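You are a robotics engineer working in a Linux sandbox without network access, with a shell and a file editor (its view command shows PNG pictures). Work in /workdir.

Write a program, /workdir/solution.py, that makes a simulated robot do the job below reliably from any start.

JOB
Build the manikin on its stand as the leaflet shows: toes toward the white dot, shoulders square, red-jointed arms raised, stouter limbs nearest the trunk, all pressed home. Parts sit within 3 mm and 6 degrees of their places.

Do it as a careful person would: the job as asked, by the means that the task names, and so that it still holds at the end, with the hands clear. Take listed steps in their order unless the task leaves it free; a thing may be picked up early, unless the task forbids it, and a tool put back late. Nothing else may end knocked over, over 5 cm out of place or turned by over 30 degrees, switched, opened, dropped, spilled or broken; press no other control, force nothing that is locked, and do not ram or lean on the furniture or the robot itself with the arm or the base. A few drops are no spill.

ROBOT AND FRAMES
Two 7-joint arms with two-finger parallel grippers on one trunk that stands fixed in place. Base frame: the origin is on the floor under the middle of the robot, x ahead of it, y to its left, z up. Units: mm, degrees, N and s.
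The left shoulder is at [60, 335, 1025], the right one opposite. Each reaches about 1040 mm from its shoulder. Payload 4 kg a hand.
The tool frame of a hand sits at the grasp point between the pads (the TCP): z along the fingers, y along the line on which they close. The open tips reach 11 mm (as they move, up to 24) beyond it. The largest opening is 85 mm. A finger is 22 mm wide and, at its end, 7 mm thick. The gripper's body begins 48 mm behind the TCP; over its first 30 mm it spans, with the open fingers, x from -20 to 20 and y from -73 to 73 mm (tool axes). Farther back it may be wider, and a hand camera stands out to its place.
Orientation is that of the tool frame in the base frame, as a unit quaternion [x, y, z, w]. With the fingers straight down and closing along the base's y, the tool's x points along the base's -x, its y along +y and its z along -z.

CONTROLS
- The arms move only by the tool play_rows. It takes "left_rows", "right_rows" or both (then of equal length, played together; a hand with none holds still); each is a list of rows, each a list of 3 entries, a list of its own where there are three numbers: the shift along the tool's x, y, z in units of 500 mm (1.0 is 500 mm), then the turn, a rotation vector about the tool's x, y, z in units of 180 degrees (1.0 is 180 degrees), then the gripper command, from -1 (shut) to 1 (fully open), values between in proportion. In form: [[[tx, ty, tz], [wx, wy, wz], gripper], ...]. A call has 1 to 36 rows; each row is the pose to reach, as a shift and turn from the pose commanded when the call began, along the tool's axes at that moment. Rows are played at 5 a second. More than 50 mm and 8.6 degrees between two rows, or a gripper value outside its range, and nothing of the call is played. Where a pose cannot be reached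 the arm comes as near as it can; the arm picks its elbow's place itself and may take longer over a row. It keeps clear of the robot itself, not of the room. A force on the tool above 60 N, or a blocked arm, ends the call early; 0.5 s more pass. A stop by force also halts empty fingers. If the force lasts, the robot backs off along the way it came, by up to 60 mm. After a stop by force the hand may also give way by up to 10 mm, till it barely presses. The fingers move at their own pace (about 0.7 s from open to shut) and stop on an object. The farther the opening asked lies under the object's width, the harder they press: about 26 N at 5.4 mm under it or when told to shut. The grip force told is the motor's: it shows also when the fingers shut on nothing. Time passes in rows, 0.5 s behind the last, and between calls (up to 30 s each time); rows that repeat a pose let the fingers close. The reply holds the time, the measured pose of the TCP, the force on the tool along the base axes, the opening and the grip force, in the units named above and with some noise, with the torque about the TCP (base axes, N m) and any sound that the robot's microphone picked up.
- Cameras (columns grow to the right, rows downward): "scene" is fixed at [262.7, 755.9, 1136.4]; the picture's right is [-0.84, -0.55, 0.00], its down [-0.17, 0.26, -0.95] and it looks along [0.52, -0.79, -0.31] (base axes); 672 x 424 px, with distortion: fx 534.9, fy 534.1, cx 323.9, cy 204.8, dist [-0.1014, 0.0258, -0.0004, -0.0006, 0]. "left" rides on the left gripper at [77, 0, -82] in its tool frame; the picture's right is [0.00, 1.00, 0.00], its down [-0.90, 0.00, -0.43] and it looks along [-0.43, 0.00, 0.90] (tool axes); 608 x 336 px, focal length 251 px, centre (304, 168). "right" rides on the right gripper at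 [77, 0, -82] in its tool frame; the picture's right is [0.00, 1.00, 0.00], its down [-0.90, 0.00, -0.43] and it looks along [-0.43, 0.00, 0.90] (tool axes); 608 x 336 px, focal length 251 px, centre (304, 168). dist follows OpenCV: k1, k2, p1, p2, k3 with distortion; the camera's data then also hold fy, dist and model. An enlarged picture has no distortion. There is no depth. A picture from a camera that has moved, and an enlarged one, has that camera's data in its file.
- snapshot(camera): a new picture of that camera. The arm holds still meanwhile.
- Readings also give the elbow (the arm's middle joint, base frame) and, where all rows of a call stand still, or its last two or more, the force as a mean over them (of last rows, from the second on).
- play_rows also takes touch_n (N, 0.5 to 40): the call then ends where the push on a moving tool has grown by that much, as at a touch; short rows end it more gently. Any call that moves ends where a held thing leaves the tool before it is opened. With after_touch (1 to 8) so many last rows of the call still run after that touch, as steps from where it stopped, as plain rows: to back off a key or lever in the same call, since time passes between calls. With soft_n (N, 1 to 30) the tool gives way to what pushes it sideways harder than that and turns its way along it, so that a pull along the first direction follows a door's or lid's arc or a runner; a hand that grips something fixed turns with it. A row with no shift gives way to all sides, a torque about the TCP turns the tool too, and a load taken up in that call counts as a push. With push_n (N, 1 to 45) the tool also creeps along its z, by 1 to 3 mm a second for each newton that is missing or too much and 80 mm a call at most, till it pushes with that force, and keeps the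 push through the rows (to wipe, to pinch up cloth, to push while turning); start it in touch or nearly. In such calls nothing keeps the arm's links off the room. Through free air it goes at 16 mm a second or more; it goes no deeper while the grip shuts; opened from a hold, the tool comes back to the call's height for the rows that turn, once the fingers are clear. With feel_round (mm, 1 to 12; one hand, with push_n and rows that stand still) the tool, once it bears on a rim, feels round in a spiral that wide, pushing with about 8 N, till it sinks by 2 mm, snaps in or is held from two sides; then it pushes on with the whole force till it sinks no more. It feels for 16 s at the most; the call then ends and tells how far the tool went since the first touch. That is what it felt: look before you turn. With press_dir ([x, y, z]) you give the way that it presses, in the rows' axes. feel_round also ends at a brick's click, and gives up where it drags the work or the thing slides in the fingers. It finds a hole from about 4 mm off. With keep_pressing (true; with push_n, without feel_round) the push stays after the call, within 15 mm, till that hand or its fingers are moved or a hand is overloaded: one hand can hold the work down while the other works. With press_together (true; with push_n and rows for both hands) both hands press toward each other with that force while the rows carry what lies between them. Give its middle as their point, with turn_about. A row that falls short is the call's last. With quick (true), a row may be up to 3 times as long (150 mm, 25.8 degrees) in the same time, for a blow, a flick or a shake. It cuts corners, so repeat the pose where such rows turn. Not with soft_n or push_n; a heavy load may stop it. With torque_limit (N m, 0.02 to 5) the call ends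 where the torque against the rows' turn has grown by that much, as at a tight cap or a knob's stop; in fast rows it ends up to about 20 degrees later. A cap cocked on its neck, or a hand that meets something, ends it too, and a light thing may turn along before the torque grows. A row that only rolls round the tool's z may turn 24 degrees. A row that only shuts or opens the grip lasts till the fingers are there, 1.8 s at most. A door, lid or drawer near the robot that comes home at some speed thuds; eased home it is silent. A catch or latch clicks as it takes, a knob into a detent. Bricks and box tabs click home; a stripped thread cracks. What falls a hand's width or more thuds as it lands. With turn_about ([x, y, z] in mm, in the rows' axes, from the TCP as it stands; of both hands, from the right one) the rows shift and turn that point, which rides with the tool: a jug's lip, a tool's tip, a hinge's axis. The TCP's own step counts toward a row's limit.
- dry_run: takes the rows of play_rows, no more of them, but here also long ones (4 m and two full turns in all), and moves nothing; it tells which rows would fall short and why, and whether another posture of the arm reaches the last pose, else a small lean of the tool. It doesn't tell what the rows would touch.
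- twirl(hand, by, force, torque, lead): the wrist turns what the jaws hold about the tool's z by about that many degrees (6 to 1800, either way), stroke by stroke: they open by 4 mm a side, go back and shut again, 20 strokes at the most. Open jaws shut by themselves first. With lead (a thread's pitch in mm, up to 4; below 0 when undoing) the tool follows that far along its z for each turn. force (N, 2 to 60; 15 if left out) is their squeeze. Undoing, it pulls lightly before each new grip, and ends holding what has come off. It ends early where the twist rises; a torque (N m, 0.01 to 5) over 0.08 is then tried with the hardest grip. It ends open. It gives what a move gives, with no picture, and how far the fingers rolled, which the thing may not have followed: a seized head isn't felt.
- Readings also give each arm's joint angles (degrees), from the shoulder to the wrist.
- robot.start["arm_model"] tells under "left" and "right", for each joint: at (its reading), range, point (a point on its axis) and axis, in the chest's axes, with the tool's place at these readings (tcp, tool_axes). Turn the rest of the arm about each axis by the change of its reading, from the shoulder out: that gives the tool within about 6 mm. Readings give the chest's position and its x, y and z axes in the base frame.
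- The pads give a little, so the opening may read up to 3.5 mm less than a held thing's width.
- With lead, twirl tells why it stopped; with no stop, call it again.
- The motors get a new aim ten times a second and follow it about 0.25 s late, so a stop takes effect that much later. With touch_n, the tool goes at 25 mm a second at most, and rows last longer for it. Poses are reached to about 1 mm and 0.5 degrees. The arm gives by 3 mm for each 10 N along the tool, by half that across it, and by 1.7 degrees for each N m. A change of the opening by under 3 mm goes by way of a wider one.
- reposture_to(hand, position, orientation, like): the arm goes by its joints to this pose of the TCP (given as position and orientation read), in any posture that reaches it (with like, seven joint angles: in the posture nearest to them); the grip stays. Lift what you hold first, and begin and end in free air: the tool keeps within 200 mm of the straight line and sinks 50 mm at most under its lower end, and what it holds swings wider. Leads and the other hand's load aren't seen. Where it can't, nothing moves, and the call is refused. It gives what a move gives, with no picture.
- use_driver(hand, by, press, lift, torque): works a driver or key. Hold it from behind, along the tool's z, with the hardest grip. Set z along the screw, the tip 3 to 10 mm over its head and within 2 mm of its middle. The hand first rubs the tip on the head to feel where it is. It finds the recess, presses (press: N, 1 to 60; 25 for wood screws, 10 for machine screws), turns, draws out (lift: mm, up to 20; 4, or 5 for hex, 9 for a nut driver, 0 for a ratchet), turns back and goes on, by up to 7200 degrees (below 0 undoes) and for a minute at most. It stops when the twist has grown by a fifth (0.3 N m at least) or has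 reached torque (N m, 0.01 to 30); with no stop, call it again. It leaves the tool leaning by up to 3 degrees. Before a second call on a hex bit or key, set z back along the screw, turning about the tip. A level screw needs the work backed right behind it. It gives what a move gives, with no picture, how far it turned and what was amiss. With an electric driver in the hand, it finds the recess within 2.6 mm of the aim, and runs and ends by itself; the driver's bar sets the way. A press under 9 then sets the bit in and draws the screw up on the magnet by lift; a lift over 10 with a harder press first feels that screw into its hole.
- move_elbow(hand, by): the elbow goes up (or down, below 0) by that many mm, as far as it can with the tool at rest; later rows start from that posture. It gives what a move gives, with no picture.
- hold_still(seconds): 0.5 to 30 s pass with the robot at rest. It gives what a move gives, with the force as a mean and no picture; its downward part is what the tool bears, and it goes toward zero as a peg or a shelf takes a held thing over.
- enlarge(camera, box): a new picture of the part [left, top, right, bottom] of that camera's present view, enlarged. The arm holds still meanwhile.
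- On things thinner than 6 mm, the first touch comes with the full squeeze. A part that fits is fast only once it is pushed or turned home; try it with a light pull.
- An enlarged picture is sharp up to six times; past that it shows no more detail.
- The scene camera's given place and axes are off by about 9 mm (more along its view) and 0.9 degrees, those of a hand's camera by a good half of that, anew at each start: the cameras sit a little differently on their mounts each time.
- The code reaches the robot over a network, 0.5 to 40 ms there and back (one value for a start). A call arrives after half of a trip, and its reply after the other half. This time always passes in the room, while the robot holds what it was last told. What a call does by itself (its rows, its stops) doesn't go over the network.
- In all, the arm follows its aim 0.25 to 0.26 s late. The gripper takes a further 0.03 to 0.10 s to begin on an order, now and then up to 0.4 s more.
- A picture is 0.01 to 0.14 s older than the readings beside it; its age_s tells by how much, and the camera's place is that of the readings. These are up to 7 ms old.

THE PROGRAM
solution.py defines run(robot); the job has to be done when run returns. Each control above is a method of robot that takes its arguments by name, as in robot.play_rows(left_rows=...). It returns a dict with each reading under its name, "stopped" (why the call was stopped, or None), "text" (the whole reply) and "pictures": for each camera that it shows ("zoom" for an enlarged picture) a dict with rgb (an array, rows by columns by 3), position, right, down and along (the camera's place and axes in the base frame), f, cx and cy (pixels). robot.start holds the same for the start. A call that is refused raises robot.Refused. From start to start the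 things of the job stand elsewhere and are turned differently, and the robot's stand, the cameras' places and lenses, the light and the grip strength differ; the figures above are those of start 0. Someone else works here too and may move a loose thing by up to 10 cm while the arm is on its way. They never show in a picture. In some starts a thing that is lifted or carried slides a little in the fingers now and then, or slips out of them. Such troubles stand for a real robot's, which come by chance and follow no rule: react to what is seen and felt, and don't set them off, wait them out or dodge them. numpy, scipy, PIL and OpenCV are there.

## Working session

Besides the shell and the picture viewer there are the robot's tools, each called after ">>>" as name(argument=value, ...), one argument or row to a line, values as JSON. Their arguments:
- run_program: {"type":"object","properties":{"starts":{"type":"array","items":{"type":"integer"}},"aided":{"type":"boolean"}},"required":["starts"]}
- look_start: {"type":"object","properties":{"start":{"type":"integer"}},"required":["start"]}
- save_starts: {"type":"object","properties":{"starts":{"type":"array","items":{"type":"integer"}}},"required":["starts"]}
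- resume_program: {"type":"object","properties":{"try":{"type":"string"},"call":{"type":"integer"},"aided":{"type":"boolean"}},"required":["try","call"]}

Start 0 reads:
time_s: 0.0
left_position: [527.9, 128.9, 1004.0]
left_orientation: [0.001, 1.0, 0.0, 0.0]
left_contact_force: [-0.4, 0.4, 0.2]
left_ft_torque: [0.0, -0.03, 0.0]
left_gripper_width: 85.2
left_grip_force: 0.1
left_joint angles: [4.8, 32.9, -32.3, 74.6, 17.3, 77.4, 143.4]
left_elbow: [285.9, 316.9, 1380.2]
right_position: [492.2, -230.5, 1025.9]
right_orientation: [0.001, 1.0, 0.0, 0.0]
right_contact_force: [0.5, 0.1, 0.3]
right_ft_torque: [-0.03, -0.02, -0.01]
right_gripper_width: 85.2
right_grip_force: 0.1
right_joint angles: [-25.1, 32.2, -63.1, 84.9, 28.8, 80.5, 140.9]
right_elbow: [253.2, -428.5, 1382.2]
chest position: [0.0, -0.2, 1024.7]
chest axes: [[1.0, -0.0004, 0.0], [0.0004, 1.0, 0.0], [0.0, 0.0, 1.0]]
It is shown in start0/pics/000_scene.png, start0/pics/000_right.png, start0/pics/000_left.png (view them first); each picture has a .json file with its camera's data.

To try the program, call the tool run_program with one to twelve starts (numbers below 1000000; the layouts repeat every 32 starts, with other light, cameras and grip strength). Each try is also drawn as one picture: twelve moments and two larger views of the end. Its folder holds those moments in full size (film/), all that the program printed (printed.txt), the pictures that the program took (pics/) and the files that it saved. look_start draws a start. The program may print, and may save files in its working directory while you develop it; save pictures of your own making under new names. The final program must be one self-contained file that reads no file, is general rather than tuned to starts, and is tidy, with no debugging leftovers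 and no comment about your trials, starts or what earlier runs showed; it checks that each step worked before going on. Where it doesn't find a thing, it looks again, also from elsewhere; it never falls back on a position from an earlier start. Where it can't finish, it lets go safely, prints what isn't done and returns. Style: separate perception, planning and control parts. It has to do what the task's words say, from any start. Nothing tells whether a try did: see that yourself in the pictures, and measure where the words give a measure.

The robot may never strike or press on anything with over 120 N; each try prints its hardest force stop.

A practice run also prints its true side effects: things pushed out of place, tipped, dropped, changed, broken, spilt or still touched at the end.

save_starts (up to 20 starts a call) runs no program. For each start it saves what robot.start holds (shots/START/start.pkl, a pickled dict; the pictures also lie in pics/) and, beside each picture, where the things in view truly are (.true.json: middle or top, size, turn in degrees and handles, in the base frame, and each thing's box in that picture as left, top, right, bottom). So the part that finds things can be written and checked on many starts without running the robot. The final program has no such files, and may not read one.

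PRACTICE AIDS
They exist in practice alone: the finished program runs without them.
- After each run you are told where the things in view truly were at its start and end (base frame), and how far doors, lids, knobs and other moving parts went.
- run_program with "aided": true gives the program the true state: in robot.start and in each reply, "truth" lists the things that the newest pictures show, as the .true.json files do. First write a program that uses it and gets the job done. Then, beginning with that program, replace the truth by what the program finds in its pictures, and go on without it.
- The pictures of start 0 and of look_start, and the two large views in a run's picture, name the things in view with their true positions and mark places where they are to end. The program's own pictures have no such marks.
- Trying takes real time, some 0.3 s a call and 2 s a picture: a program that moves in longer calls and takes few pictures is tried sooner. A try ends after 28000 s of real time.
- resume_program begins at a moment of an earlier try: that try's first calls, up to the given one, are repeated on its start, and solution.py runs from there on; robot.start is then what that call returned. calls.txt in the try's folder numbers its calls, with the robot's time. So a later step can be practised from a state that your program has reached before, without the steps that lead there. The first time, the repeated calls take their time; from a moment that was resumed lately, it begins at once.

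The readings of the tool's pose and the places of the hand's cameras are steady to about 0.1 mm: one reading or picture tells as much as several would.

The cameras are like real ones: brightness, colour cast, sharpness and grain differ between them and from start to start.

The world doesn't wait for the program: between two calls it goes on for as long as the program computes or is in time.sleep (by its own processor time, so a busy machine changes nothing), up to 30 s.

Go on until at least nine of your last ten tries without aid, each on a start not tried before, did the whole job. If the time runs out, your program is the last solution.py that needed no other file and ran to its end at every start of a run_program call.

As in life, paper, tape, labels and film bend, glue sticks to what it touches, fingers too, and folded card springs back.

```bash
cd /workdir; ls -laR . | head -50; cat start0/pics/*.json; nproc; free -g; python3 -c "import cv2, scipy, numpy; print(cv2.__version__, scipy.__version__, numpy.__version__)"; python3 --version
```

```text
.:
total 16
drwxr-xr-x  4 agent agent 4096 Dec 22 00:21 .
drwxr-xr-x 22 root  root  4096 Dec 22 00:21 ..
drwxr-xr-x  2 agent agent 4096 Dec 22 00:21 pics
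drwxr-xr-x  3 agent agent 4096 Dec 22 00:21 start0

./pics:
total 8
drwxr-xr-x 2 agent agent 4096 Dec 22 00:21 .
drwxr-xr-x 4 agent agent 4096 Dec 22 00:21 ..

./start0:
total 12
drwxr-xr-x 3 agent agent 4096 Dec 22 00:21 .
drwxr-xr-x 4 agent agent 4096 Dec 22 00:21 ..
drwxr-xr-x 2 agent agent 4096 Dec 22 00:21 pics

./start0/pics:
total 900
drwxr-xr-x 2 agent agent   4096 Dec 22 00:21 .
drwxr-xr-x 3 agent agent   4096 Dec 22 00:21 ..
-rw-r--r-- 1 agent agent    193 Jan  1  1970 000_left.json
-rw-r--r-- 1 agent agent 259339 Jan  1  1970 000_left.png
-rw-r--r-- 1 agent agent    194 Jan  1  1970 000_right.json
-rw-r--r-- 1 agent agent 258012 Jan  1  1970 000_right.png
-rw-r--r-- 1 agent agent    277 Jan  1  1970 000_scene.json
-rw-r--r-- 1 agent agent 380079 Jan  1  1970 000_scene.png
{"position": [450.6, 128.5, 1085.3], "right": [0.0012, 1.0, 0.0014], "down": [0.9026, -0.0017, 0.4305], "along": [0.4305, 0.0007, -0.9026], "f": 250.7, "cx": 304.0, "cy": 168.0, "age_s": 0.096}{"position": [414.4, -230.0, 1106.7], "right": [0.0015, 1.0, 0.0023], "down": [0.9024, -0.0024, 0.4309], "along": [0.4309, 0.0015, -0.9024], "f": 250.7, "cx": 304.0, "cy": 168.0, "age_s": 0.089}{"position": [262.7, 755.9, 1136.4], "right": [-0.8359, -0.5488, 0.0], "down": [-0.1705, 0.2596, -0.9505], "along": [0.5217, -0.7946, -0.3106], "f": 534.9, "cx": 323.9, "cy": 204.8, "fy": 534.1, "dist": [-0.1014, 0.0258, -0.0004, -0.0006, 0], "model": "radial", "age_s": 0.086}2
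               total        used        free      shared  buff/cache   available
Mem:               3           0           3           0           0           3
Swap:              0           0           0
4.12.0 1.16.1 2.3.5
Python 3.13.15
```

View /workdir/start0/pics/000_scene.png

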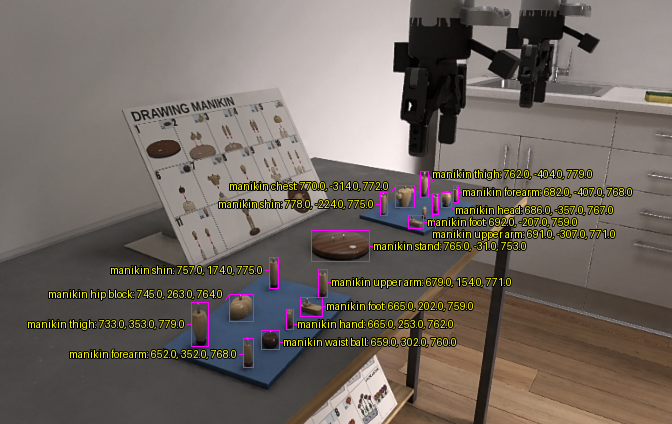

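View /workdir/start0/pics/000_left.png

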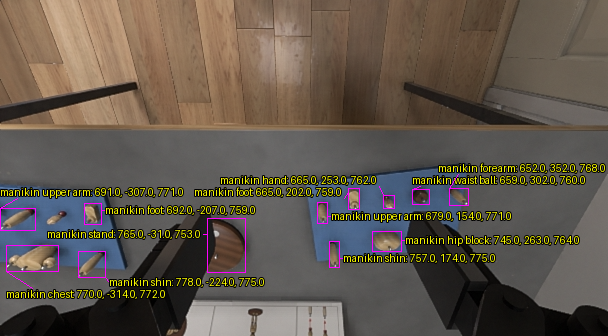

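View /workdir/start0/pics/000_right.png

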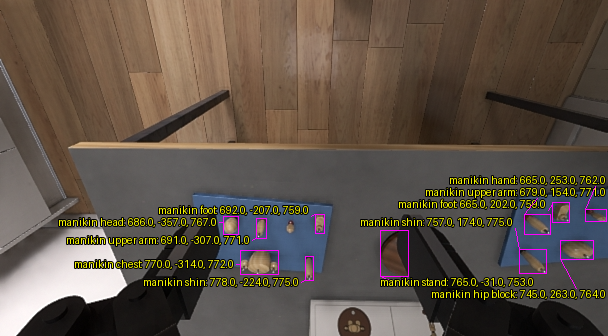

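>>> save_starts(
  starts=[0,1,2,3,4,5,6,7,8,9,10,11,12,13,14,15,16,17,18,19],
)

```text
shots/0: start.pkl, pics/000_scene.true.json, pics/000_right.true.json, pics/000_left.true.json
shots/1: start.pkl, pics/000_scene.true.json, pics/000_right.true.json, pics/000_left.true.json
shots/2: start.pkl, pics/000_scene.true.json, pics/000_right.true.json, pics/000_left.true.json
shots/3: start.pkl, pics/000_scene.true.json, pics/000_right.true.json, pics/000_left.true.json
shots/4: start.pkl, pics/000_scene.true.json, pics/000_right.true.json, pics/000_left.true.json
shots/5: start.pkl, pics/000_scene.true.json, pics/000_right.true.json, pics/000_left.true.json
shots/6: start.pkl, pics/000_scene.true.json, pics/000_right.true.json, pics/000_left.true.json
shots/7: start.pkl, pics/000_scene.true.json, pics/000_right.true.json, pics/000_left.true.json
shots/8: start.pkl, pics/000_scene.true.json, pics/000_right.true.json, pics/000_left.true.json
shots/9: start.pkl, pics/000_scene.true.json, pics/000_right.true.json, pics/000_left.true.json
shots/10: start.pkl, pics/000_scene.true.json, pics/000_right.true.json, pics/000_left.true.json
shots/11: start.pkl, pics/000_scene.true.json, pics/000_right.true.json, pics/000_left.true.json
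shots/12: start.pkl, pics/000_scene.true.json, pics/000_right.true.json, pics/000_left.true.json
shots/13: start.pkl, pics/000_scene.true.json, pics/000_right.true.json, pics/000_left.true.json
shots/14: start.pkl, pics/000_scene.true.json, pics/000_right.true.json, pics/000_left.true.json
shots/15: start.pkl, pics/000_scene.true.json, pics/000_right.true.json, pics/000_left.true.json
shots/16: start.pkl, pics/000_scene.true.json, pics/000_right.true.json, pics/000_left.true.json
shots/17: start.pkl, pics/000_scene.true.json, pics/000_right.true.json, pics/000_left.true.json
shots/18: start.pkl, pics/000_scene.true.json, pics/000_right.true.json, pics/000_left.true.json
shots/19: start.pkl, pics/000_scene.true.json, pics/000_right.true.json, pics/000_left.true.json
```

>>> look_start(
  start=1,
)

```text
time_s: 0.0
left_position: [423.9, 177.8, 1068.6]
left_orientation: [0.0, 1.0, 0.0, 0.0]
left_contact_force: [0.1, -0.1, 0.1]
left_ft_torque: [-0.02, -0.01, 0.0]
left_gripper_width: 85.1
left_grip_force: 0.2
left_joint angles: [-4.2, 14.7, -34.7, 88.1, 8.4, 79.8, 148.9]
left_elbow: [163.9, 344.6, 1436.1]
right_position: [470.7, -272.3, 1034.7]
right_orientation: [0.001, 1.0, 0.0, 0.001]
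right_contact_force: [-0.6, 1.0, -0.2]
right_ft_torque: [-0.01, 0.0, -0.06]
right_gripper_width: 85.5
right_grip_force: 0.1
right_joint angles: [-38.6, 37.4, -81.8, 88.9, 37.1, 85.8, 135.8]
right_elbow: [251.8, -494.5, 1362.9]
chest position: [-0.1, -0.4, 1024.7]
chest axes: [[1.0, -0.0004, 0.0], [0.0004, 1.0, 0.0], [0.0, 0.0, 1.0]]
pictures: runs/002_start1/pics/000_scene.png, runs/002_start1/pics/000_right.png, runs/002_start1/pics/000_left.png
```

```bash
cd /workdir; ls shots/0 shots/0/pics; cat shots/0/pics/000_scene.true.json; echo; python3 -c "
import pickle
s=pickle.load(open('shots/0/start.pkl','rb'))
for k,v in s.items():
    if k=='pictures':
        for c,p in v.items(): print(c,{a:(b if a!='rgb' else b.shape) for a,b in p.items()})
    else: print(k,repr(v))
"
```

```text
shots/0:
pics
start.pkl

shots/0/pics:
000_left.json
000_left.png
000_left.true.json
000_right.json
000_right.png
000_right.true.json
000_scene.json
000_scene.png
000_scene.true.json
{"time_s": 0.0, "things": [{"name": "manikin stand", "centre": [765.0, -31.0, 753.0], "size": [110.0, 110.0, 26.0], "yaw": -111.0, "tilt": 0, "foot_top_z": [740.0, 766.0], "box": [311, 230, 369, 261]}, {"name": "manikin hip block", "centre": [745.0, 263.0, 764.0], "size": [41.0, 26.0, 30.0], "yaw": -82.0, "tilt": 0, "foot_top_z": [749.0, 779.0], "box": [229, 294, 253, 321]}, {"name": "manikin foot", "centre": [665.0, 202.0, 759.0], "size": [13.0, 30.0, 21.0], "yaw": -82.0, "tilt": 0, "foot_top_z": [749.0, 770.0], "box": [300, 297, 322, 316]}, {"name": "manikin shin", "centre": [757.0, 174.0, 775.0], "size": [14.0, 14.0, 52.0], "yaw": -82.0, "tilt": 0, "foot_top_z": [749.0, 801.0], "box": [269, 257, 278, 288]}, {"name": "manikin thigh", "centre": [733.0, 353.0, 779.0], "size": [20.0, 20.0, 61.0], "yaw": -82.0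, "tilt": 0, "foot_top_z": [749.0, 810.0], "box": [191, 302, 208, 346]}, {"name": "manikin foot", "centre": [692.0, -207.0, 759.0], "size": [13.0, 30.0, 21.0], "yaw": -95.0, "tilt": 0, "foot_top_z": [749.0, 770.0], "box": [408, 215, 423, 228]}, {"name": "manikin shin", "centre": [778.0, -224.0, 775.0], "size": [14.0, 14.0, 52.0], "yaw": -95.0, "tilt": 0, "foot_top_z": [749.0, 801.0], "box": [380, 192, 387, 215]}, {"name": "manikin thigh", "centre": [762.0, -404.0, 779.0], "size": [20.0, 20.0, 61.0], "yaw": -95.0, "tilt": 0, "foot_top_z": [749.0, 810.0], "box": [420, 171, 428, 197]}, {"name": "manikin waist ball", "centre": [659.0, 302.0, 760.0], "size": [23.0, 23.0, 22.0], "yaw": -82.0, "tilt": 0, "foot_top_z": [749.0, 771.0], "box": [261, 330, 279, 349]}, {"name": "manikin chest", "centre": [770.0, -314.0, 772.0], "size": [68.0, 27.0, 47.0], "yaw": -95.0, "tilt": 0, "foot_top_z": [749.0, 796.0], "box": [395, 185, 414, 207]}, {"name": "manikin head", "centre": [686.0, -357.0, 767.0], "size": [23.0, 23.0, 36.0], "yaw": -95.0, "tilt": 0, "foot_top_z": [749.0, 785.0], "box": [441, 192, 451, 207]}, {"name": "manikin upper arm", "centre": [679.0, 154.0, 771.0], "size": [14.0, 14.0, 45.0], "yaw": -82.0, "tilt": 0, "foot_top_z": [749.0, 794.0], "box": [318, 269, 327, 297]}, {"name": "manikin forearm", "centre": [652.0, 352.0, 768.0], "size": [11.0, 11.0, 39.0], "yaw": -82.0, "tilt": 0, "foot_top_z": [749.0, 788.0], "box": [243, 338, 253, 367]}, {"name": "manikin hand", "centre": [665.0, 253.0, 762.0], "size": [13.0, 10.0, 27.0], "yaw": -82.0, "tilt": 0, "foot_top_z": [749.0, 776.0], "box": [286, 309, 293, 329]}, {"name": "manikin upper arm", "centre": [691.0, -307.0, 771.0], "size": [14.0, 14.0, 45.0], "yaw": -95.0, "tilt": 0, "foot_top_z": [749.0, 794.0], "box": [432, 193, 438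, 214]}, {"name": "manikin forearm", "centre": [682.0, -407.0, 768.0], "size": [11.0, 11.0, 39.0], "yaw": -95.0, "tilt": 0, "foot_top_z": [749.0, 788.0], "box": [453, 185, 458, 202]}]}
stopped None
text 'time_s: 0.0\nleft_position: [527.9, 128.9, 1004.0]\nleft_orientation: [0.001, 1.0, 0.0, 0.0]\nleft_contact_force: [-0.4, 0.4, 0.2]\nleft_ft_torque: [0.0, -0.03, 0.0]\nleft_gripper_width: 85.2\nleft_grip_force: 0.1\nleft_joint angles: [4.8, 32.9, -32.3, 74.6, 17.3, 77.4, 143.4]\nleft_elbow: [285.9, 316.9, 1380.2]\nright_position: [492.2, -230.5, 1025.9]\nright_orientation: [0.001, 1.0, 0.0, 0.0]\nright_contact_force: [0.5, 0.1, 0.3]\nright_ft_torque: [-0.03, -0.02, -0.01]\nright_gripper_width: 85.2\nright_grip_force: 0.1\nright_joint angles: [-25.1, 32.2, -63.1, 84.9, 28.8, 80.5, 140.9]\nright_elbow: [253.2, -428.5, 1382.2]\nchest position: [0.0, -0.2, 1024.7]\nchest axes: [[1.0, -0.0004, 0.0], [0.0004, 1.0, 0.0], [0.0, 0.0, 1.0]]'
time_s 0.0
left_position [527.9, 128.9, 1004.0]
left_orientation [0.001, 1.0, 0.0, 0.0]
left_contact_force [-0.4, 0.4, 0.2]
left_ft_torque [0.0, -0.03, 0.0]
left_gripper_width 85.2
left_grip_force 0.1
left_joint angles [4.8, 32.9, -32.3, 74.6, 17.3, 77.4, 143.4]
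left_elbow [285.9, 316.9, 1380.2]
right_position [492.2, -230.5, 1025.9]
right_orientation [0.001, 1.0, 0.0, 0.0]
right_contact_force [0.5, 0.1, 0.3]
right_ft_torque [-0.03, -0.02, -0.01]
right_gripper_width 85.2
right_grip_force 0.1
right_joint angles [-25.1, 32.2, -63.1, 84.9, 28.8, 80.5, 140.9]
right_elbow [253.2, -428.5, 1382.2]
chest position [0.0, -0.2, 1024.7]
chest axes [[1.0, -0.0004, 0.0], [0.0004, 1.0, 0.0], [0.0, 0.0, 1.0]]
scene {'position': array([ 262.7,  755.9, 1136.4]), 'right': array([-0.8359, -0.5488,  0.    ]), 'down': array([-0.1705,  0.2596, -0.9505]), 'along': array([ 0.5217, -0.7946, -0.3106]), 'f': 534.9, 'cx': 323.9, 'cy': 204.8, 'fy': 534.1, 'dist': array([-0.1014,  0.0258, -0.0004, -0.0006,  0.    ]), 'model': 'radial', 'age_s': 0.086, 'rgb': (424, 672, 3)}
right {'position': array([ 414.4, -230. , 1106.7]), 'right': array([0.0015, 1.    , 0.0023]), 'down': array([ 0.9024, -0.0024,  0.4309]), 'along': array([ 0.4309,  0.0015, -0.9024]), 'f': 250.7, 'cx': 304.0, 'cy': 168.0, 'age_s': 0.089, 'rgb': (336, 608, 3)}
left {'position': array([ 450.6,  128.5, 1085.3]), 'right': array([0.0012, 1.    , 0.0014]), 'down': array([ 0.9026, -0.0017,  0.4305]), 'along': array([ 4.305e-01,  7.000e-04, -9.026e-01]), 'f': 250.7, 'cx': 304.0, 'cy': 168.0, 'age_s': 0.096, 'rgb': (336, 608, 3)}
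arm_model {'left': {'at': [4.76, 32.85, -32.33, 74.55, 17.28, 77.39, 143.39], 'range': [[-175.0, 175.0], [-126.0, 126.0], [-175.0, 175.0], [2.0, 145.0], [-175.0, 175.0], [-117.0, 117.0], [-175.0, 175.0]], 'point': [[60.0, 330.0, -128.4], [60.4, 335.4, 0.0], [174.7, 332.2, 176.7], [285.1, 317.6, 355.3], [445.1, 191.1, 311.7], [527.9, 129.3, 288.6], [527.8, 129.1, 121.2]], 'axis': [[0.0, 0.0, -1.0], [0.0829, 0.9966, 0.0], [0.5406, -0.045, 0.8401], [0.5178, 0.8048, -0.2901], [0.7831, -0.5824, -0.218], [0.5967, 0.8024, -0.0001], [0.0002, -0.0003, -1.0]], 'slides': [False, False, False, False, False, False, False], 'tcp': [527.9, 129.1, -20.9], 'tool_axes': [[-1.0, 0.0005, -0.0002], [0.0005, 1.0, -0.0003], [0.0002, -0.0003, -1.0]]}, 'right': {'at': [-25.1, 32.18, -63.09, 84.86, 28.78, 80.5, 140.85], 'range': [[-175.0, 175.0], [-126.0, 126.0], [-175.0, 175.0], [2.0, 145.0], [-175.0, 175.0], [-117.0, 117.0], [-175.0, 175.0]], 'point': [[60.0, -330.0, -128.4], [57.7, -334.9, 0.0], [156.5, -388.2, 178.1], [254.8, -431.1, 359.1], [411.2, -296.7, 327.9], [492.2, -230.7, 310.5], [492.2, -230.5, 143.1]], 'axis': [[0.0, 0.0, 1.0], [0.4242, 0.9056, 0.0], [-0.4823, 0.2259, -0.8464], [-0.4915, 0.73, 0.4749], [-0.7655, -0.6222, 0.1642], [-0.6307, 0.776, 0.0], [-0.0007, -0.0005, 1.0]], 'slides': [False, False, False, False, False, False, False], 'tcp': [492.3, -230.4, 1.0], 'tool_axes': [[-1.0, 0.0007, -0.0007], [0.0007, 1.0, 0.0005], [0.0007, 0.0005, -1.0]]}}
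```

View /workdir/runs/002_start1/pics/000_scene.png

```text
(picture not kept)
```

```bash
cd /workdir; cat > solution.py <<'EOF'
import numpy as np, pickle
def run(robot):
    for box in ([115,80,335,270],[120,105,220,180],[190,95,300,175],[140,150,250,230],[210,140,330,225],[165,200,275,270],[300,215,380,270],[180,245,340,380],[180,285,260,355],[235,290,330,375],[370,165,470,235]):
        r=robot.enlarge(camera="scene",box=box)
        p=r["pictures"]["zoom"]
        print({k:(v if k!='rgb' else v.shape) for k,v in p.items()})
    print(r['text'])
    print(robot.start.keys())
    print(robot.start.get('truth'))
    print([a for a in dir(robot)])
EOF
python3 - <<'EOF'
import json,glob,pickle
import numpy as np
for s in range(20):
    th={}
    L=[]
    for c in ('scene','left','right'):
        d=json.load(open(f'/workdir/shots/{s}/pics/000_{c}.true.json'))
        for t in d['things']:
            k=(t['name'],tuple(t['centre']))
            th[k]=t
    st=pickle.load(open(f'/workdir/shots/{s}/start.pkl','rb'))
    print('start',s,len(th),'cam',st['pictures']['scene']['position'],st['pictures']['scene']['f'],st['pictures']['scene']['rgb'].shape,st['pictures']['left']['f'],st['pictures']['left']['rgb'].shape,'L',st['left_position'],'R',st['right_position'], st['chest position'])
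    print('   ', '; '.join(f"{k[0][8:]} {int(k[1][0])},{int(k[1][1])},{int(k[1][2])} y{int(t['yaw'])}" for k,t in sorted(th.items(),key=lambda kv:kv[0][1][1])))
EOF
```

```text
start 0 16 cam [ 262.7  755.9 1136.4] 534.9 (424, 672, 3) 250.7 (336, 608, 3) L [527.9, 128.9, 1004.0] R [492.2, -230.5, 1025.9] [0.0, -0.2, 1024.7]
    forearm 682,-407,768 y-95; thigh 762,-404,779 y-95; head 686,-357,767 y-95; chest 770,-314,772 y-95; upper arm 691,-307,771 y-95; shin 778,-224,775 y-95; foot 692,-207,759 y-95; stand 765,-31,753 y-111; upper arm 679,154,771 y-82; shin 757,174,775 y-82; foot 665,202,759 y-82; hand 665,253,762 y-82; hip block 745,263,764 y-82; waist ball 659,302,760 y-82; forearm 652,352,768 y-82; thigh 733,353,779 y-82
start 1 16 cam [ 249.2 -772.7 1209.2] 534.5 (424, 672, 3) 250.7 (336, 608, 3) L [423.9, 177.8, 1068.6] R [470.7, -272.3, 1034.7] [-0.1, -0.4, 1024.7]
    forearm 668,-403,768 y-93; thigh 748,-397,779 y-93; head 670,-353,767 y-93; chest 753,-307,772 y-93; upper arm 673,-303,771 y-93; shin 757,-217,775 y-93; foot 671,-203,759 y-93; stand 755,-56,753 y-92; upper arm 693,174,771 y-81; shin 771,197,775 y-81; foot 678,222,759 y-81; hand 677,273,762 y-81; hip block 756,286,764 y-81; waist ball 669,322,760 y-81; forearm 661,372,768 y-81; thigh 742,375,779 y-81
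start 2 16 cam [  29.6 -606.6 1062.2] 534.9 (424, 672, 3) 250.7 (336, 608, 3) L [508.9, 190.7, 1006.8] R [543.5, -312.5, 984.5] [0.1, 0.0, 1024.6]
    forearm 698,-388,768 y-89; thigh 778,-376,779 y-89; head 697,-338,767 y-89; upper arm 696,-288,771 y-89; chest 776,-286,772 y-89; shin 773,-196,775 y-89; foot 686,-188,759 y-89; stand 736,-30,753 y-79; shin 737,193,775 y-99; upper arm 656,196,771 y-99; foot 657,247,759 y-99; hip block 752,282,764 y-99; hand 673,295,762 y-99; waist ball 681,344,760 y-99; thigh 766,371,779 y-99; forearm 689,394,768 y-99
start 3 16 cam [ 214.8  652.7 1185. ] 521.3 (424, 672, 3) 250.7 (336, 608, 3) L [523.9, 143.9, 1035.6] R [485.8, -243.8, 1073.0] [0.1, 0.0, 1025.0]
    forearm 684,-400,768 y-82; thigh 762,-378,779 y-82; head 677,-351,767 y-82; upper arm 670,-301,771 y-82; chest 749,-289,772 y-82; foot 648,-203,759 y-82; shin 736,-200,775 y-82; stand 738,-55,753 y-90; upper arm 708,158,771 y-75; shin 783,189,775 y-75; foot 689,205,759 y-75; hand 683,255,762 y-75; hip block 760,276,764 y-75; waist ball 670,304,760 y-75; forearm 657,352,768 y-75; thigh 737,363,779 y-75
start 4 16 cam [  29.5 -662.6 1078.5] 535.1 (424, 672, 3) 250.7 (336, 608, 3) L [516.3, 169.2, 1015.7] R [454.5, -297.9, 1083.5] [0.2, -0.0, 1024.7]
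    forearm 682,-409,768 y-94; thigh 762,-405,779 y-94; head 686,-359,767 y-94; chest 769,-315,772 y-94; upper arm 689,-309,771 y-94; shin 776,-225,775 y-94; foot 689,-209,759 y-94; stand 749,-56,753 y-82; upper arm 679,161,771 y-80; shin 756,184,775 y-80; foot 663,209,759 y-80; hand 661,259,762 y-80; hip block 740,273,764 y-80; waist ball 653,309,760 y-80; forearm 644,358,768 y-80; thigh 725,362,779 y-80
start 5 16 cam [ 691.2 -874.8 1055.7] 509.5 (424, 672, 3) 250.7 (336, 608, 3) L [510.6, 185.9, 1027.7] R [504.7, -202.3, 1036.9] [-0.1, -0.0, 1024.9]
    forearm 692,-413,768 y-86; thigh 771,-397,779 y-86; head 689,-363,767 y-86; upper arm 685,-313,771 y-86; chest 765,-307,772 y-86; shin 759,-218,775 y-86; foot 672,-213,759 y-86; stand 752,-4,753 y-69; upper arm 693,170,771 y-92; shin 773,177,775 y-92; foot 688,220,759 y-92; hip block 776,267,764 y-92; hand 696,270,762 y-92; waist ball 698,320,760 y-92; thigh 780,357,779 y-92; forearm 700,370,768 y-92
start 6 16 cam [ 163.9  731.2 1181.1] 534.9 (424, 672, 3) 250.7 (336, 608, 3) L [526.7, 133.0, 1018.0] R [383.3, -674.9, 995.7] [-0.0, 0.0, 1024.7]
    forearm 693,-406,768 y-87; thigh 773,-392,779 y-87; head 691,-357,767 y-87; upper arm 688,-307,771 y-87; chest 768,-302,772 y-87; shin 763,-212,775 y-87; foot 675,-207,759 y-87; stand 753,32,753 y-76; upper arm 703,169,771 y-76; shin 778,198,775 y-76; foot 684,216,759 y-76; hand 679,266,762 y-76; hip block 757,285,764 y-76; waist ball 667,314,760 y-76; forearm 655,363,768 y-76; thigh 735,373,779 y-76
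start 7 16 cam [ 231.2 -743.9 1131.4] 534.9 (424, 672, 3) 250.7 (336, 608, 3) L [435.7, 146.9, 1059.8] R [487.8, -239.6, 1034.9] [-0.0, -0.0, 1024.8]
    forearm 684,-391,768 y-90; thigh 764,-381,779 y-90; head 684,-341,767 y-90; chest 764,-291,772 y-90; upper arm 684,-291,771 y-90; shin 764,-201,775 y-90; foot 676,-192,759 y-90; stand 752,17,753 y-109; upper arm 659,185,771 y-95; shin 740,188,775 y-95; foot 657,235,759 y-95; hip block 748,278,764 y-95; hand 668,285,762 y-95; waist ball 672,334,760 y-95; thigh 756,367,779 y-95; forearm 677,384,768 y-95
start 8 16 cam [ 324.9 -821.5 1072.5] 534.9 (424, 672, 3) 250.7 (336, 608, 3) L [516.4, 169.2, 1036.6] R [462.5, -285.8, 1057.3] [0.2, -0.0, 1024.9]
    forearm 661,-411,768 y-92; thigh 742,-404,779 y-92; head 663,-361,767 y-92; chest 744,-314,772 y-92; upper arm 664,-311,771 y-92; shin 747,-224,775 y-92; foot 660,-211,759 y-92; stand 743,-2,753 y-89; upper arm 683,167,771 y-78; shin 759,193,775 y-78; foot 665,214,759 y-78; hand 662,265,762 y-78; hip block 740,281,764 y-78; waist ball 652,314,760 y-78; forearm 641,363,768 y-78; thigh 722,369,779 y-78
start 9 16 cam [  76.4 -957.2 1154.5] 534.9 (424, 672, 3) 250.7 (336, 608, 3) L [325.4, 555.1, 1056.4] R [296.3, -584.8, 1086.2] [-0.1, -0.1, 1024.8]
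    forearm 697,-406,768 y-78; thigh 774,-380,779 y-78; head 687,-358,767 y-78; upper arm 677,-309,771 y-78; chest 755,-292,772 y-78; foot 649,-212,759 y-78; shin 736,-204,775 y-78; stand 764,11,753 y-122; upper arm 683,186,771 y-93; shin 763,192,775 y-93; foot 678,236,759 y-93; hip block 767,282,764 y-93; hand 688,286,762 y-93; waist ball 690,336,760 y-93; thigh 771,372,779 y-93; forearm 692,386,768 y-93
start 10 16 cam [  77.4 -588.1 1229.3] 534.9 (424, 672, 3) 250.7 (336, 608, 3) L [506.6, 197.3, 1004.4] R [473.4, -267.5, 1080.9] [-0.1, 0.0, 1024.7]
    forearm 678,-389,768 y-86; thigh 757,-374,779 y-86; head 674,-339,767 y-86; upper arm 671,-290,771 y-86; chest 751,-284,772 y-86; shin 745,-194,775 y-86; foot 657,-190,759 y-86; stand 743,-10,753 y-101; upper arm 695,172,771 y-91; shin 775,181,775 y-91; foot 688,222,759 y-91; hip block 776,271,764 y-91; hand 696,272,762 y-91; waist ball 697,322,760 y-91; thigh 777,361,779 y-91; forearm 697,372,768 y-91
start 11 16 cam [ 261.8  736.1 1125.2] 534.9 (424, 672, 3) 250.7 (336, 608, 3) L [445.5, 114.2, 1076.4] R [532.9, -330.5, 986.3] [0.0, 0.0, 1024.8]
    forearm 692,-406,768 y-87; thigh 771,-392,779 y-87; head 689,-356,767 y-87; upper arm 686,-306,771 y-87; chest 766,-302,772 y-87; shin 761,-212,775 y-87; foot 674,-207,759 y-87; stand 743,11,753 y-73; upper arm 687,185,771 y-87; shin 767,199,775 y-87; foot 678,235,759 y-87; hand 683,285,762 y-87; hip block 763,288,764 y-87; waist ball 681,335,760 y-87; thigh 759,378,779 y-87; forearm 678,385,768 y-87
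start 12 16 cam [ 217.1 -699.  1279.9] 535.0 (424, 672, 3) 250.7 (336, 608, 3) L [499.5, 214.4, 1028.7] R [473.7, -266.6, 1045.9] [-0.1, -0.0, 1024.8]
    thigh 732,-376,779 y-101; forearm 651,-371,768 y-101; head 660,-321,767 y-101; chest 748,-287,772 y-101; upper arm 670,-272,771 y-101; shin 765,-199,775 y-101; foot 681,-173,759 y-101; stand 735,-44,753 y-87; upper arm 687,182,771 y-85; shin 766,199,775 y-85; foot 676,231,759 y-85; hand 679,282,762 y-85; hip block 758,288,764 y-85; waist ball 674,331,760 y-85; thigh 751,378,779 y-85; forearm 670,381,768 y-85
start 13 16 cam [ 263.7 -793.4 1096.2] 534.9 (424, 672, 3) 250.7 (336, 608, 3) L [518.5, 162.7, 1032.1] R [482.5, -250.2, 1040.2] [0.1, 0.1, 1024.9]
    thigh 710,-383,779 y-110; forearm 631,-365,768 y-110; head 647,-318,767 y-110; chest 740,-298,772 y-110; upper arm 664,-271,771 y-110; shin 770,-213,775 y-110; foot 691,-174,759 y-110; stand 774,20,753 y-88; upper arm 687,192,771 y-88; shin 766,204,775 y-88; foot 678,242,759 y-88; hand 684,292,762 y-88; hip block 764,294,764 y-88; waist ball 682,342,760 y-88; thigh 761,384,779 y-88; forearm 681,392,768 y-88
start 14 16 cam [ 114.6 -712.8 1167.7] 534.9 (424, 672, 3) 250.7 (336, 608, 3) L [514.7, 174.9, 1024.9] R [499.8, -213.9, 1004.8] [0.0, -0.1, 1024.8]
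    forearm 699,-400,768 y-77; thigh 775,-372,779 y-77; head 688,-351,767 y-77; upper arm 677,-302,771 y-77; chest 755,-285,772 y-77; foot 648,-206,759 y-77; shin 736,-197,775 y-77; stand 731,-47,753 y-97; upper arm 689,162,771 y-75; shin 763,193,775 y-75; foot 669,209,759 y-75; hand 662,259,762 y-75; hip block 740,280,764 y-75; waist ball 649,307,760 y-75; forearm 636,355,768 y-75; thigh 716,367,779 y-75
start 15 16 cam [ 109.8  727.1 1214.4] 534.9 (424, 672, 3) 250.7 (336, 608, 3) L [525.1, 139.3, 993.1] R [371.8, -685.8, 1000.7] [0.1, 0.1, 1024.8]
    forearm 679,-398,768 y-94; thigh 760,-395,779 y-94; head 683,-348,767 y-94; chest 767,-305,772 y-94; upper arm 687,-299,771 y-94; shin 774,-215,775 y-94; foot 688,-198,759 y-94; stand 744,-53,753 y-113; shin 745,177,775 y-97; upper arm 664,177,771 y-97; foot 663,228,759 y-97; hip block 756,267,764 y-97; hand 676,277,762 y-97; waist ball 683,326,760 y-97; thigh 767,356,779 y-97; forearm 689,376,768 y-97
start 16 16 cam [  167.1 -1132.4  1142.3] 534.9 (424, 672, 3) 250.7 (336, 608, 3) L [420.1, 636.6, 980.6] R [500.9, -211.7, 1022.9] [-0.2, 0.0, 1024.6]
    forearm 677,-393,768 y-94; thigh 757,-389,779 y-94; head 680,-344,767 y-94; chest 763,-299,772 y-94; upper arm 683,-294,771 y-94; shin 768,-209,775 y-94; foot 682,-193,759 y-94; stand 754,17,753 y-124; shin 743,193,775 y-100; upper arm 663,198,771 y-100; foot 664,248,759 y-100; hip block 759,282,764 y-100; hand 680,296,762 y-100; waist ball 689,345,760 y-100; thigh 775,370,779 y-100; forearm 698,394,768 y-100
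start 17 16 cam [  94.1  571.7 1109.4] 534.9 (424, 672, 3) 250.7 (336, 608, 3) L [523.5, 145.7, 1011.9] R [463.0, -284.6, 1072.8] [0.2, 0.2, 1024.8]
    forearm 695,-413,768 y-91; thigh 775,-404,779 y-91; head 696,-363,767 y-91; chest 776,-314,772 y-91; upper arm 696,-313,771 y-91; shin 778,-224,775 y-91; foot 690,-213,759 y-91; stand 748,-10,753 y-107; upper arm 688,179,771 y-87; shin 768,193,775 y-87; foot 679,229,759 y-87; hand 683,279,762 y-87; hip block 763,283,764 y-87; waist ball 681,329,760 y-87; thigh 759,373,779 y-87; forearm 679,379,768 y-87
start 18 16 cam [ 182.9  666.6 1223.3] 535.5 (424, 672, 3) 250.7 (336, 608, 3) L [518.1, 164.1, 1030.3] R [426.8, -171.1, 1086.2] [-0.1, -0.0, 1025.0]
    forearm 660,-404,768 y-96; thigh 740,-402,779 y-96; head 664,-354,767 y-96; chest 749,-312,772 y-96; upper arm 669,-305,771 y-96; shin 758,-223,775 y-96; foot 672,-204,759 y-96; stand 756,-4,753 y-85; upper arm 686,174,771 y-83; shin 764,193,775 y-83; foot 673,223,759 y-83; hand 674,274,762 y-83; hip block 754,283,764 y-83; waist ball 669,323,760 y-83; thigh 743,372,779 y-83; forearm 663,373,768 y-83
start 19 16 cam [ 219.4  770.8 1121.6] 534.9 (424, 672, 3) 250.7 (336, 608, 3) L [444.6, 117.2, 1048.9] R [540.0, -319.2, 996.2] [0.1, -0.0, 1025.0]
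    forearm 703,-409,768 y-84; thigh 781,-390,779 y-84; head 697,-359,767 y-84; upper arm 691,-310,771 y-84; chest 771,-301,772 y-84; foot 673,-211,759 y-84; shin 761,-211,775 y-84; stand 760,-1,753 y-116; upper arm 664,183,771 y-89; shin 744,194,775 y-89; foot 656,233,759 y-89; hand 663,283,762 y-89; hip block 743,284,764 y-89; waist ball 662,333,760 y-89; thigh 742,374,779 y-89; forearm 661,383,768 y-89
```

>>> run_program(
  starts=[0],
  aided=true,
)

```text
start 0: the program ran to its end; ended at 0 s after 11 calls; force stops 0; side effects: none; picture: runs/003_start0/film.png
truly, at the start (base frame, mm): manikin stand middle [765.0, -31.0, 753.0], turned -111.0 degrees; manikin hip block middle [745.0, 263.0, 764.0], turned -82.0 degrees; manikin foot middle [665.0, 202.0, 759.0], turned -82.0 degrees; manikin shin middle [757.0, 174.0, 775.0], turned -82.0 degrees; manikin thigh middle [733.0, 353.0, 779.0], turned -82.0 degrees; manikin foot middle [692.0, -207.0, 759.0], turned -95.0 degrees; manikin shin middle [778.0, -224.0, 775.0], turned -95.0 degrees; manikin thigh middle [762.0, -404.0, 779.0], turned -95.0 degrees; manikin waist ball middle [659.0, 302.0, 760.0], turned -82.0 degrees; manikin chest middle [770.0, -314.0, 772.0], turned -95.0 degrees; manikin head middle [686.0, -357.0, 767.0], turned -95.0 degrees; manikin upper arm middle [679.0, 154.0, 771.0], turned -82.0 degrees; manikin forearm middle [652.0, 352.0, 768.0], turned -82.0 degrees; manikin hand middle [665.0, 253.0, 762.0], turned -82.0 degrees; manikin upper arm middle [691.0, -307.0, 771.0], turned -95.0 degrees; manikin forearm middle [682.0, -407.0, 768.0], turned -95.0 degrees
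truly, at the end (base frame, mm): manikin stand middle [765.0, -31.0, 753.0], turned -111.0 degrees; manikin hip block middle [745.0, 263.0, 764.0], turned -82.0 degrees; manikin foot middle [665.0, 202.0, 759.0], turned -82.0 degrees; manikin shin middle [757.0, 174.0, 775.0], turned -82.0 degrees; manikin thigh middle [733.0, 353.0, 779.0], turned -82.0 degrees; manikin foot middle [692.0, -207.0, 759.0], turned -95.0 degrees; manikin shin middle [778.0, -224.0, 775.0], turned -95.0 degrees; manikin thigh middle [762.0, -404.0, 779.0], turned -95.0 degrees; manikin waist ball middle [659.0, 302.0, 760.0], turned -82.0 degrees; manikin chest middle [770.0, -314.0, 772.0], turned -95.0 degrees; manikin head middle [686.0, -357.0, 767.0], turned -95.0 degrees; manikin upper arm middle [679.0, 154.0, 771.0], turned -82.0 degrees; manikin forearm middle [652.0, 352.0, 768.0], turned -82.0 degrees; manikin hand middle [665.0, 253.0, 762.0], turned -82.0 degrees; manikin upper arm middle [691.0, -307.0, 771.0], turned -95.0 degrees; manikin forearm middle [682.0, -407.0, 768.0], turned -95.0 degrees
p_z': [749.0, 779.0]}, {'name': 'manikin foot', 'centre': [665.0, 202.0, 759.0], 'size': [13.0, 30.0, 21.0], 'yaw': -82.0, 'tilt': 0, 'foot_top_z': [749.0, 770.0]}, {'name': 'manikin shin', 'centre': [757.0, 174.0, 775.0], 'size': [14.0, 14.0, 52.0], 'yaw': -82.0, 'tilt': 0, 'foot_top_z': [749.0, 801.0]}, {'name': 'manikin thigh', 'centre': [733.0, 353.0, 779.0], 'size': [20.0, 20.0, 61.0], 'yaw': -82.0, 'tilt': 0, 'foot_top_z': [749.0, 810.0]}, {'name': 'manikin foot', 'centre': [692.0, -207.0, 759.0], 'size': [13.0, 30.0, 21.0], 'yaw': -95.0, 'tilt': 0, 'foot_top_z': [749.0, 770.0]}, {'name': 'manikin shin', 'centre': [778.0, -224.0, 775.0], 'size': [14.0, 14.0, 52.0], 'yaw':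 -95.0, 'tilt': 0, 'foot_top_z': [749.0, 801.0]}, {'name': 'manikin thigh', 'centre': [762.0, -404.0, 779.0], 'size': [20.0, 20.0, 61.0], 'yaw': -95.0, 'tilt': 0, 'foot_top_z': [749.0, 810.0]}, {'name': 'manikin waist ball', 'centre': [659.0, 302.0, 760.0], 'size': [23.0, 23.0, 22.0], 'yaw': -82.0, 'tilt': 0, 'foot_top_z': [749.0, 771.0]}, {'name': 'manikin chest', 'centre': [770.0, -314.0, 772.0], 'size': [68.0, 27.0, 47.0], 'yaw': -95.0, 'tilt': 0, 'foot_top_z': [749.0, 796.0]}, {'name': 'manikin head', 'centre': [686.0, -357.0, 767.0], 'size': [23.0, 23.0, 36.0], 'yaw': -95.0, 'tilt': 0, 'foot_top_z': [749.0, 785.0]}, {'name': 'manikin upper arm', 'centre': [679.0, 154.0, 771.0], 'size': [14.0, 14.0, 45.0], 'yaw': -82.0, 'tilt': 0, 'foot_top_z': [749.0, 794.0]}, {'name': 'manikin forearm', 'centre': [652.0, 352.0, 768.0], 'size': [11.0, 11.0, 39.0], 'yaw': -82.0, 'tilt': 0, 'foot_top_z': [749.0, 788.0]}, {'name': 'manikin hand', 'centre': [665.0, 253.0, 762.0], 'size': [13.0, 10.0, 27.0], 'yaw': -82.0, 'tilt': 0, 'foot_top_z': [749.0, 776.0]}, {'name': 'manikin upper arm', 'centre': [691.0, -307.0, 771.0], 'size': [14.0, 14.0, 45.0], 'yaw': -95.0, 'tilt': 0, 'foot_top_z': [749.0, 794.0]}, {'name': 'manikin forearm', 'centre': [682.0, -407.0, 768.0], 'size': [11.0, 11.0, 39.0], 'yaw': -95.0, 'tilt': 0, 'foot_top_z': [749.0, 788.0]}]
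['Refused', '__class__', '__delattr__', '__dict__', '__dir__', '__doc__', '__eq__', '__firstlineno__', '__format__', '__ge__', '__getattr__', '__getattribute__', '__getstate__', '__gt__', '__hash__', '__init__', '__init_subclass__', '__le__', '__lt__', '__module__', '__ne__', '__new__', '__reduce__', '__reduce_ex__', '__repr__', '__setattr__', '__sizeof__', '__static_attributes__', '__str__', '__subclasshook__', '__weakref__', '_answer', '_n', 'start']
```

```bash
cd /workdir; ls runs/003_start0 runs/003_start0/pics; head -c 3000 runs/003_start0/printed.txt; cat runs/003_start0/calls.txt
```

```text
runs/003_start0:
calls.txt
film
film.png
pics
printed.txt
solution.py

runs/003_start0/pics:
000_left.json
000_left.png
000_right.json
000_right.png
000_scene.json
000_scene.png
001_zoom.json
001_zoom.png
002_zoom.json
002_zoom.png
003_zoom.json
003_zoom.png
004_zoom.json
004_zoom.png
005_zoom.json
005_zoom.png
006_zoom.json
006_zoom.png
007_zoom.json
007_zoom.png
008_zoom.json
008_zoom.png
009_zoom.json
009_zoom.png
010_zoom.json
010_zoom.png
011_zoom.json
011_zoom.png
{'position': array([ 262.7,  755.9, 1136.4]), 'right': array([-0.8359, -0.5488,  0.    ]), 'down': array([-0.1705,  0.2596, -0.9505]), 'along': array([ 0.5217, -0.7946, -0.3106]), 'f': 1164.8, 'cx': 555.7, 'cy': 277.6, 'age_s': 0.093, 'rgb': (422, 672, 3)}
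{'position': array([ 262.7,  755.9, 1136.4]), 'right': array([-0.8359, -0.5488,  0.    ]), 'down': array([-0.1705,  0.2596, -0.9505]), 'along': array([ 0.5217, -0.7946, -0.3106]), 'f': 2944.8, 'cx': 1193.8, 'cy': 559.7, 'age_s': 0.079, 'rgb': (422, 672, 3)}
{'position': array([ 262.7,  755.9, 1136.4]), 'right': array([-0.8359, -0.5488,  0.    ]), 'down': array([-0.1705,  0.2596, -0.9505]), 'along': array([ 0.5217, -0.7946, -0.3106]), 'f': 2781.2, 'cx': 749.6, 'cy': 577.3, 'age_s': 0.099, 'rgb': (422, 672, 3)}
{'position': array([ 262.7,  755.9, 1136.4]), 'right': array([-0.8359, -0.5488,  0.    ]), 'down': array([-0.1705,  0.2596, -0.9505]), 'along': array([ 0.5217, -0.7946, -0.3106]), 'f': 2784.2, 'cx': 1013.0, 'cy': 289.2, 'age_s': 0.086, 'rgb': (422, 672, 3)}
{'position': array([ 262.7,  755.9, 1136.4]), 'right': array([-0.8359, -0.5488,  0.    ]), 'down': array([-0.1705,  0.2596, -0.9505]), 'along': array([ 0.5217, -0.7946, -0.3106]), 'f': 2640.3, 'cx': 603.4, 'cy': 321.8, 'age_s': 0.096, 'rgb': (422, 672, 3)}
{'position': array([ 262.7,  755.9, 1136.4]), 'right': array([-0.8359, -0.5488,  0.    ]), 'down': array([-0.1705,  0.2596, -0.9505]), 'along': array([ 0.5217, -0.7946, -0.3106]), 'f': 3187.5, 'cx': 959.7, 'cy': 28.9, 'age_s': 0.083, 'rgb': (422, 672, 3)}
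{'position': array([ 262.7,  755.9, 1136.4]), 'right': array([-0.8359, -0.5488,  0.    ]), 'down': array([-0.1705,  0.2596, -0.9505]), 'along': array([ 0.5217, -0.7946, -0.3106]), 'f': 4085.1, 'cx': 212.2, 'cy': -77.9, 'age_s': 0.069, 'rgb': (422, 672, 3)}
{'position': array([ 262.7,  755.9, 1136.4]), 'right': array([-0.8359, -0.5488,  0.    ]), 'down': array([-0.1705,  0.2596, -0.9505]), 'along': array([ 0.5217, -0.7946, -0.3106]), 'f': 1632.5, 'cx': 534.5, 'cy': -123.0, 'age_s': 0.079, 'rgb': (422, 672, 3)}
{'position': array([ 262.7,  755.9, 1136.4]), 'right': array([-0.8359, -0.5488,  0.    ]), 'down': array([-0.1705,  0.2596, -0.9505]), 'along': array([ 0.5217, -0.7946, -0.3106]), 'f': 3132.7, 'cx': 951.3, 'cy': -472.3, 'age_s': 0.099, 'rgb': (422, 672, 3)}
{'position': array([ 262.7,  755.9, 1136.4]), 'right': array([-0.8359, -0.5488,  0.    ]), 'down': array([-0.1705,  0.2596, -0.9505]), 'along': array([ 0.5217, -0.7946, -0.3106]), 'f': 2592.1, 'cx': 538.9, 'cy': -414.8, 'age_s': 0.076, 'rgb': (422, 672, 3)}
{'position': array([ 262.7,  755.9, 1136.4]), 'right': array([-0.8359, -0.5488,  0.    ]), 'down': array([-0.1705,  0.2596, -0.9505]), 'along': array([ 0.5217, -0.7946, -0.3106]), 'f': 3195.4, 'cx': -241.9, 'cy': 239.9, 'age_s': 0.096, 'rgb': (422, 672, 3)}
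5.97 times; it has an f, cx and cy of its own
dict_keys(['stopped', 'text', 'time_s', 'left_position', 'left_orientation', 'left_contact_force', 'left_ft_torque', 'left1 0.0 s enlarge
2 0.1 s enlarge
3 0.1 s enlarge
4 0.1 s enlarge
5 0.1 s enlarge
6 0.1 s enlarge
7 0.1 s enlarge
8 0.2 s enlarge
9 0.2 s enlarge
10 0.2 s enlarge
11 0.2 s enlarge
```

View /workdir/runs/003_start0/pics/001_zoom.png

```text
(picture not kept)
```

```bash
cd /workdir; cat > tile.py <<'EOF'
import sys
from PIL import Image, ImageDraw
def tile(out, files, cols=2, scale=1.0):
    ims=[Image.open(f).convert('RGB') for f in files]
    ims=[i.resize((int(i.width*scale),int(i.height*scale)),Image.LANCZOS) for i in ims]
    w=max(i.width for i in ims); h=max(i.height for i in ims)
    rows=(len(ims)+cols-1)//cols
    o=Image.new('RGB',(w*cols,h*rows))
    for k,i in enumerate(ims):
        ImageDraw.Draw(i).text((3,3),files[k].split('/')[-1],fill=(255,255,0))
        o.paste(i,((k%cols)*w,(k//cols)*h))
    o.save(out)
if __name__=='__main__':
    tile(sys.argv[1],sys.argv[4:],int(sys.argv[2]),float(sys.argv[3]))
EOF
mkdir -p v; python3 tile.py v/a.png 2 1 runs/003_start0/pics/00[2-7]_zoom.png; python3 tile.py v/b.png 2 1 runs/003_start0/pics/00[89]_zoom.png runs/003_start0/pics/01*_zoom.png
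```

```text
(no output)
```

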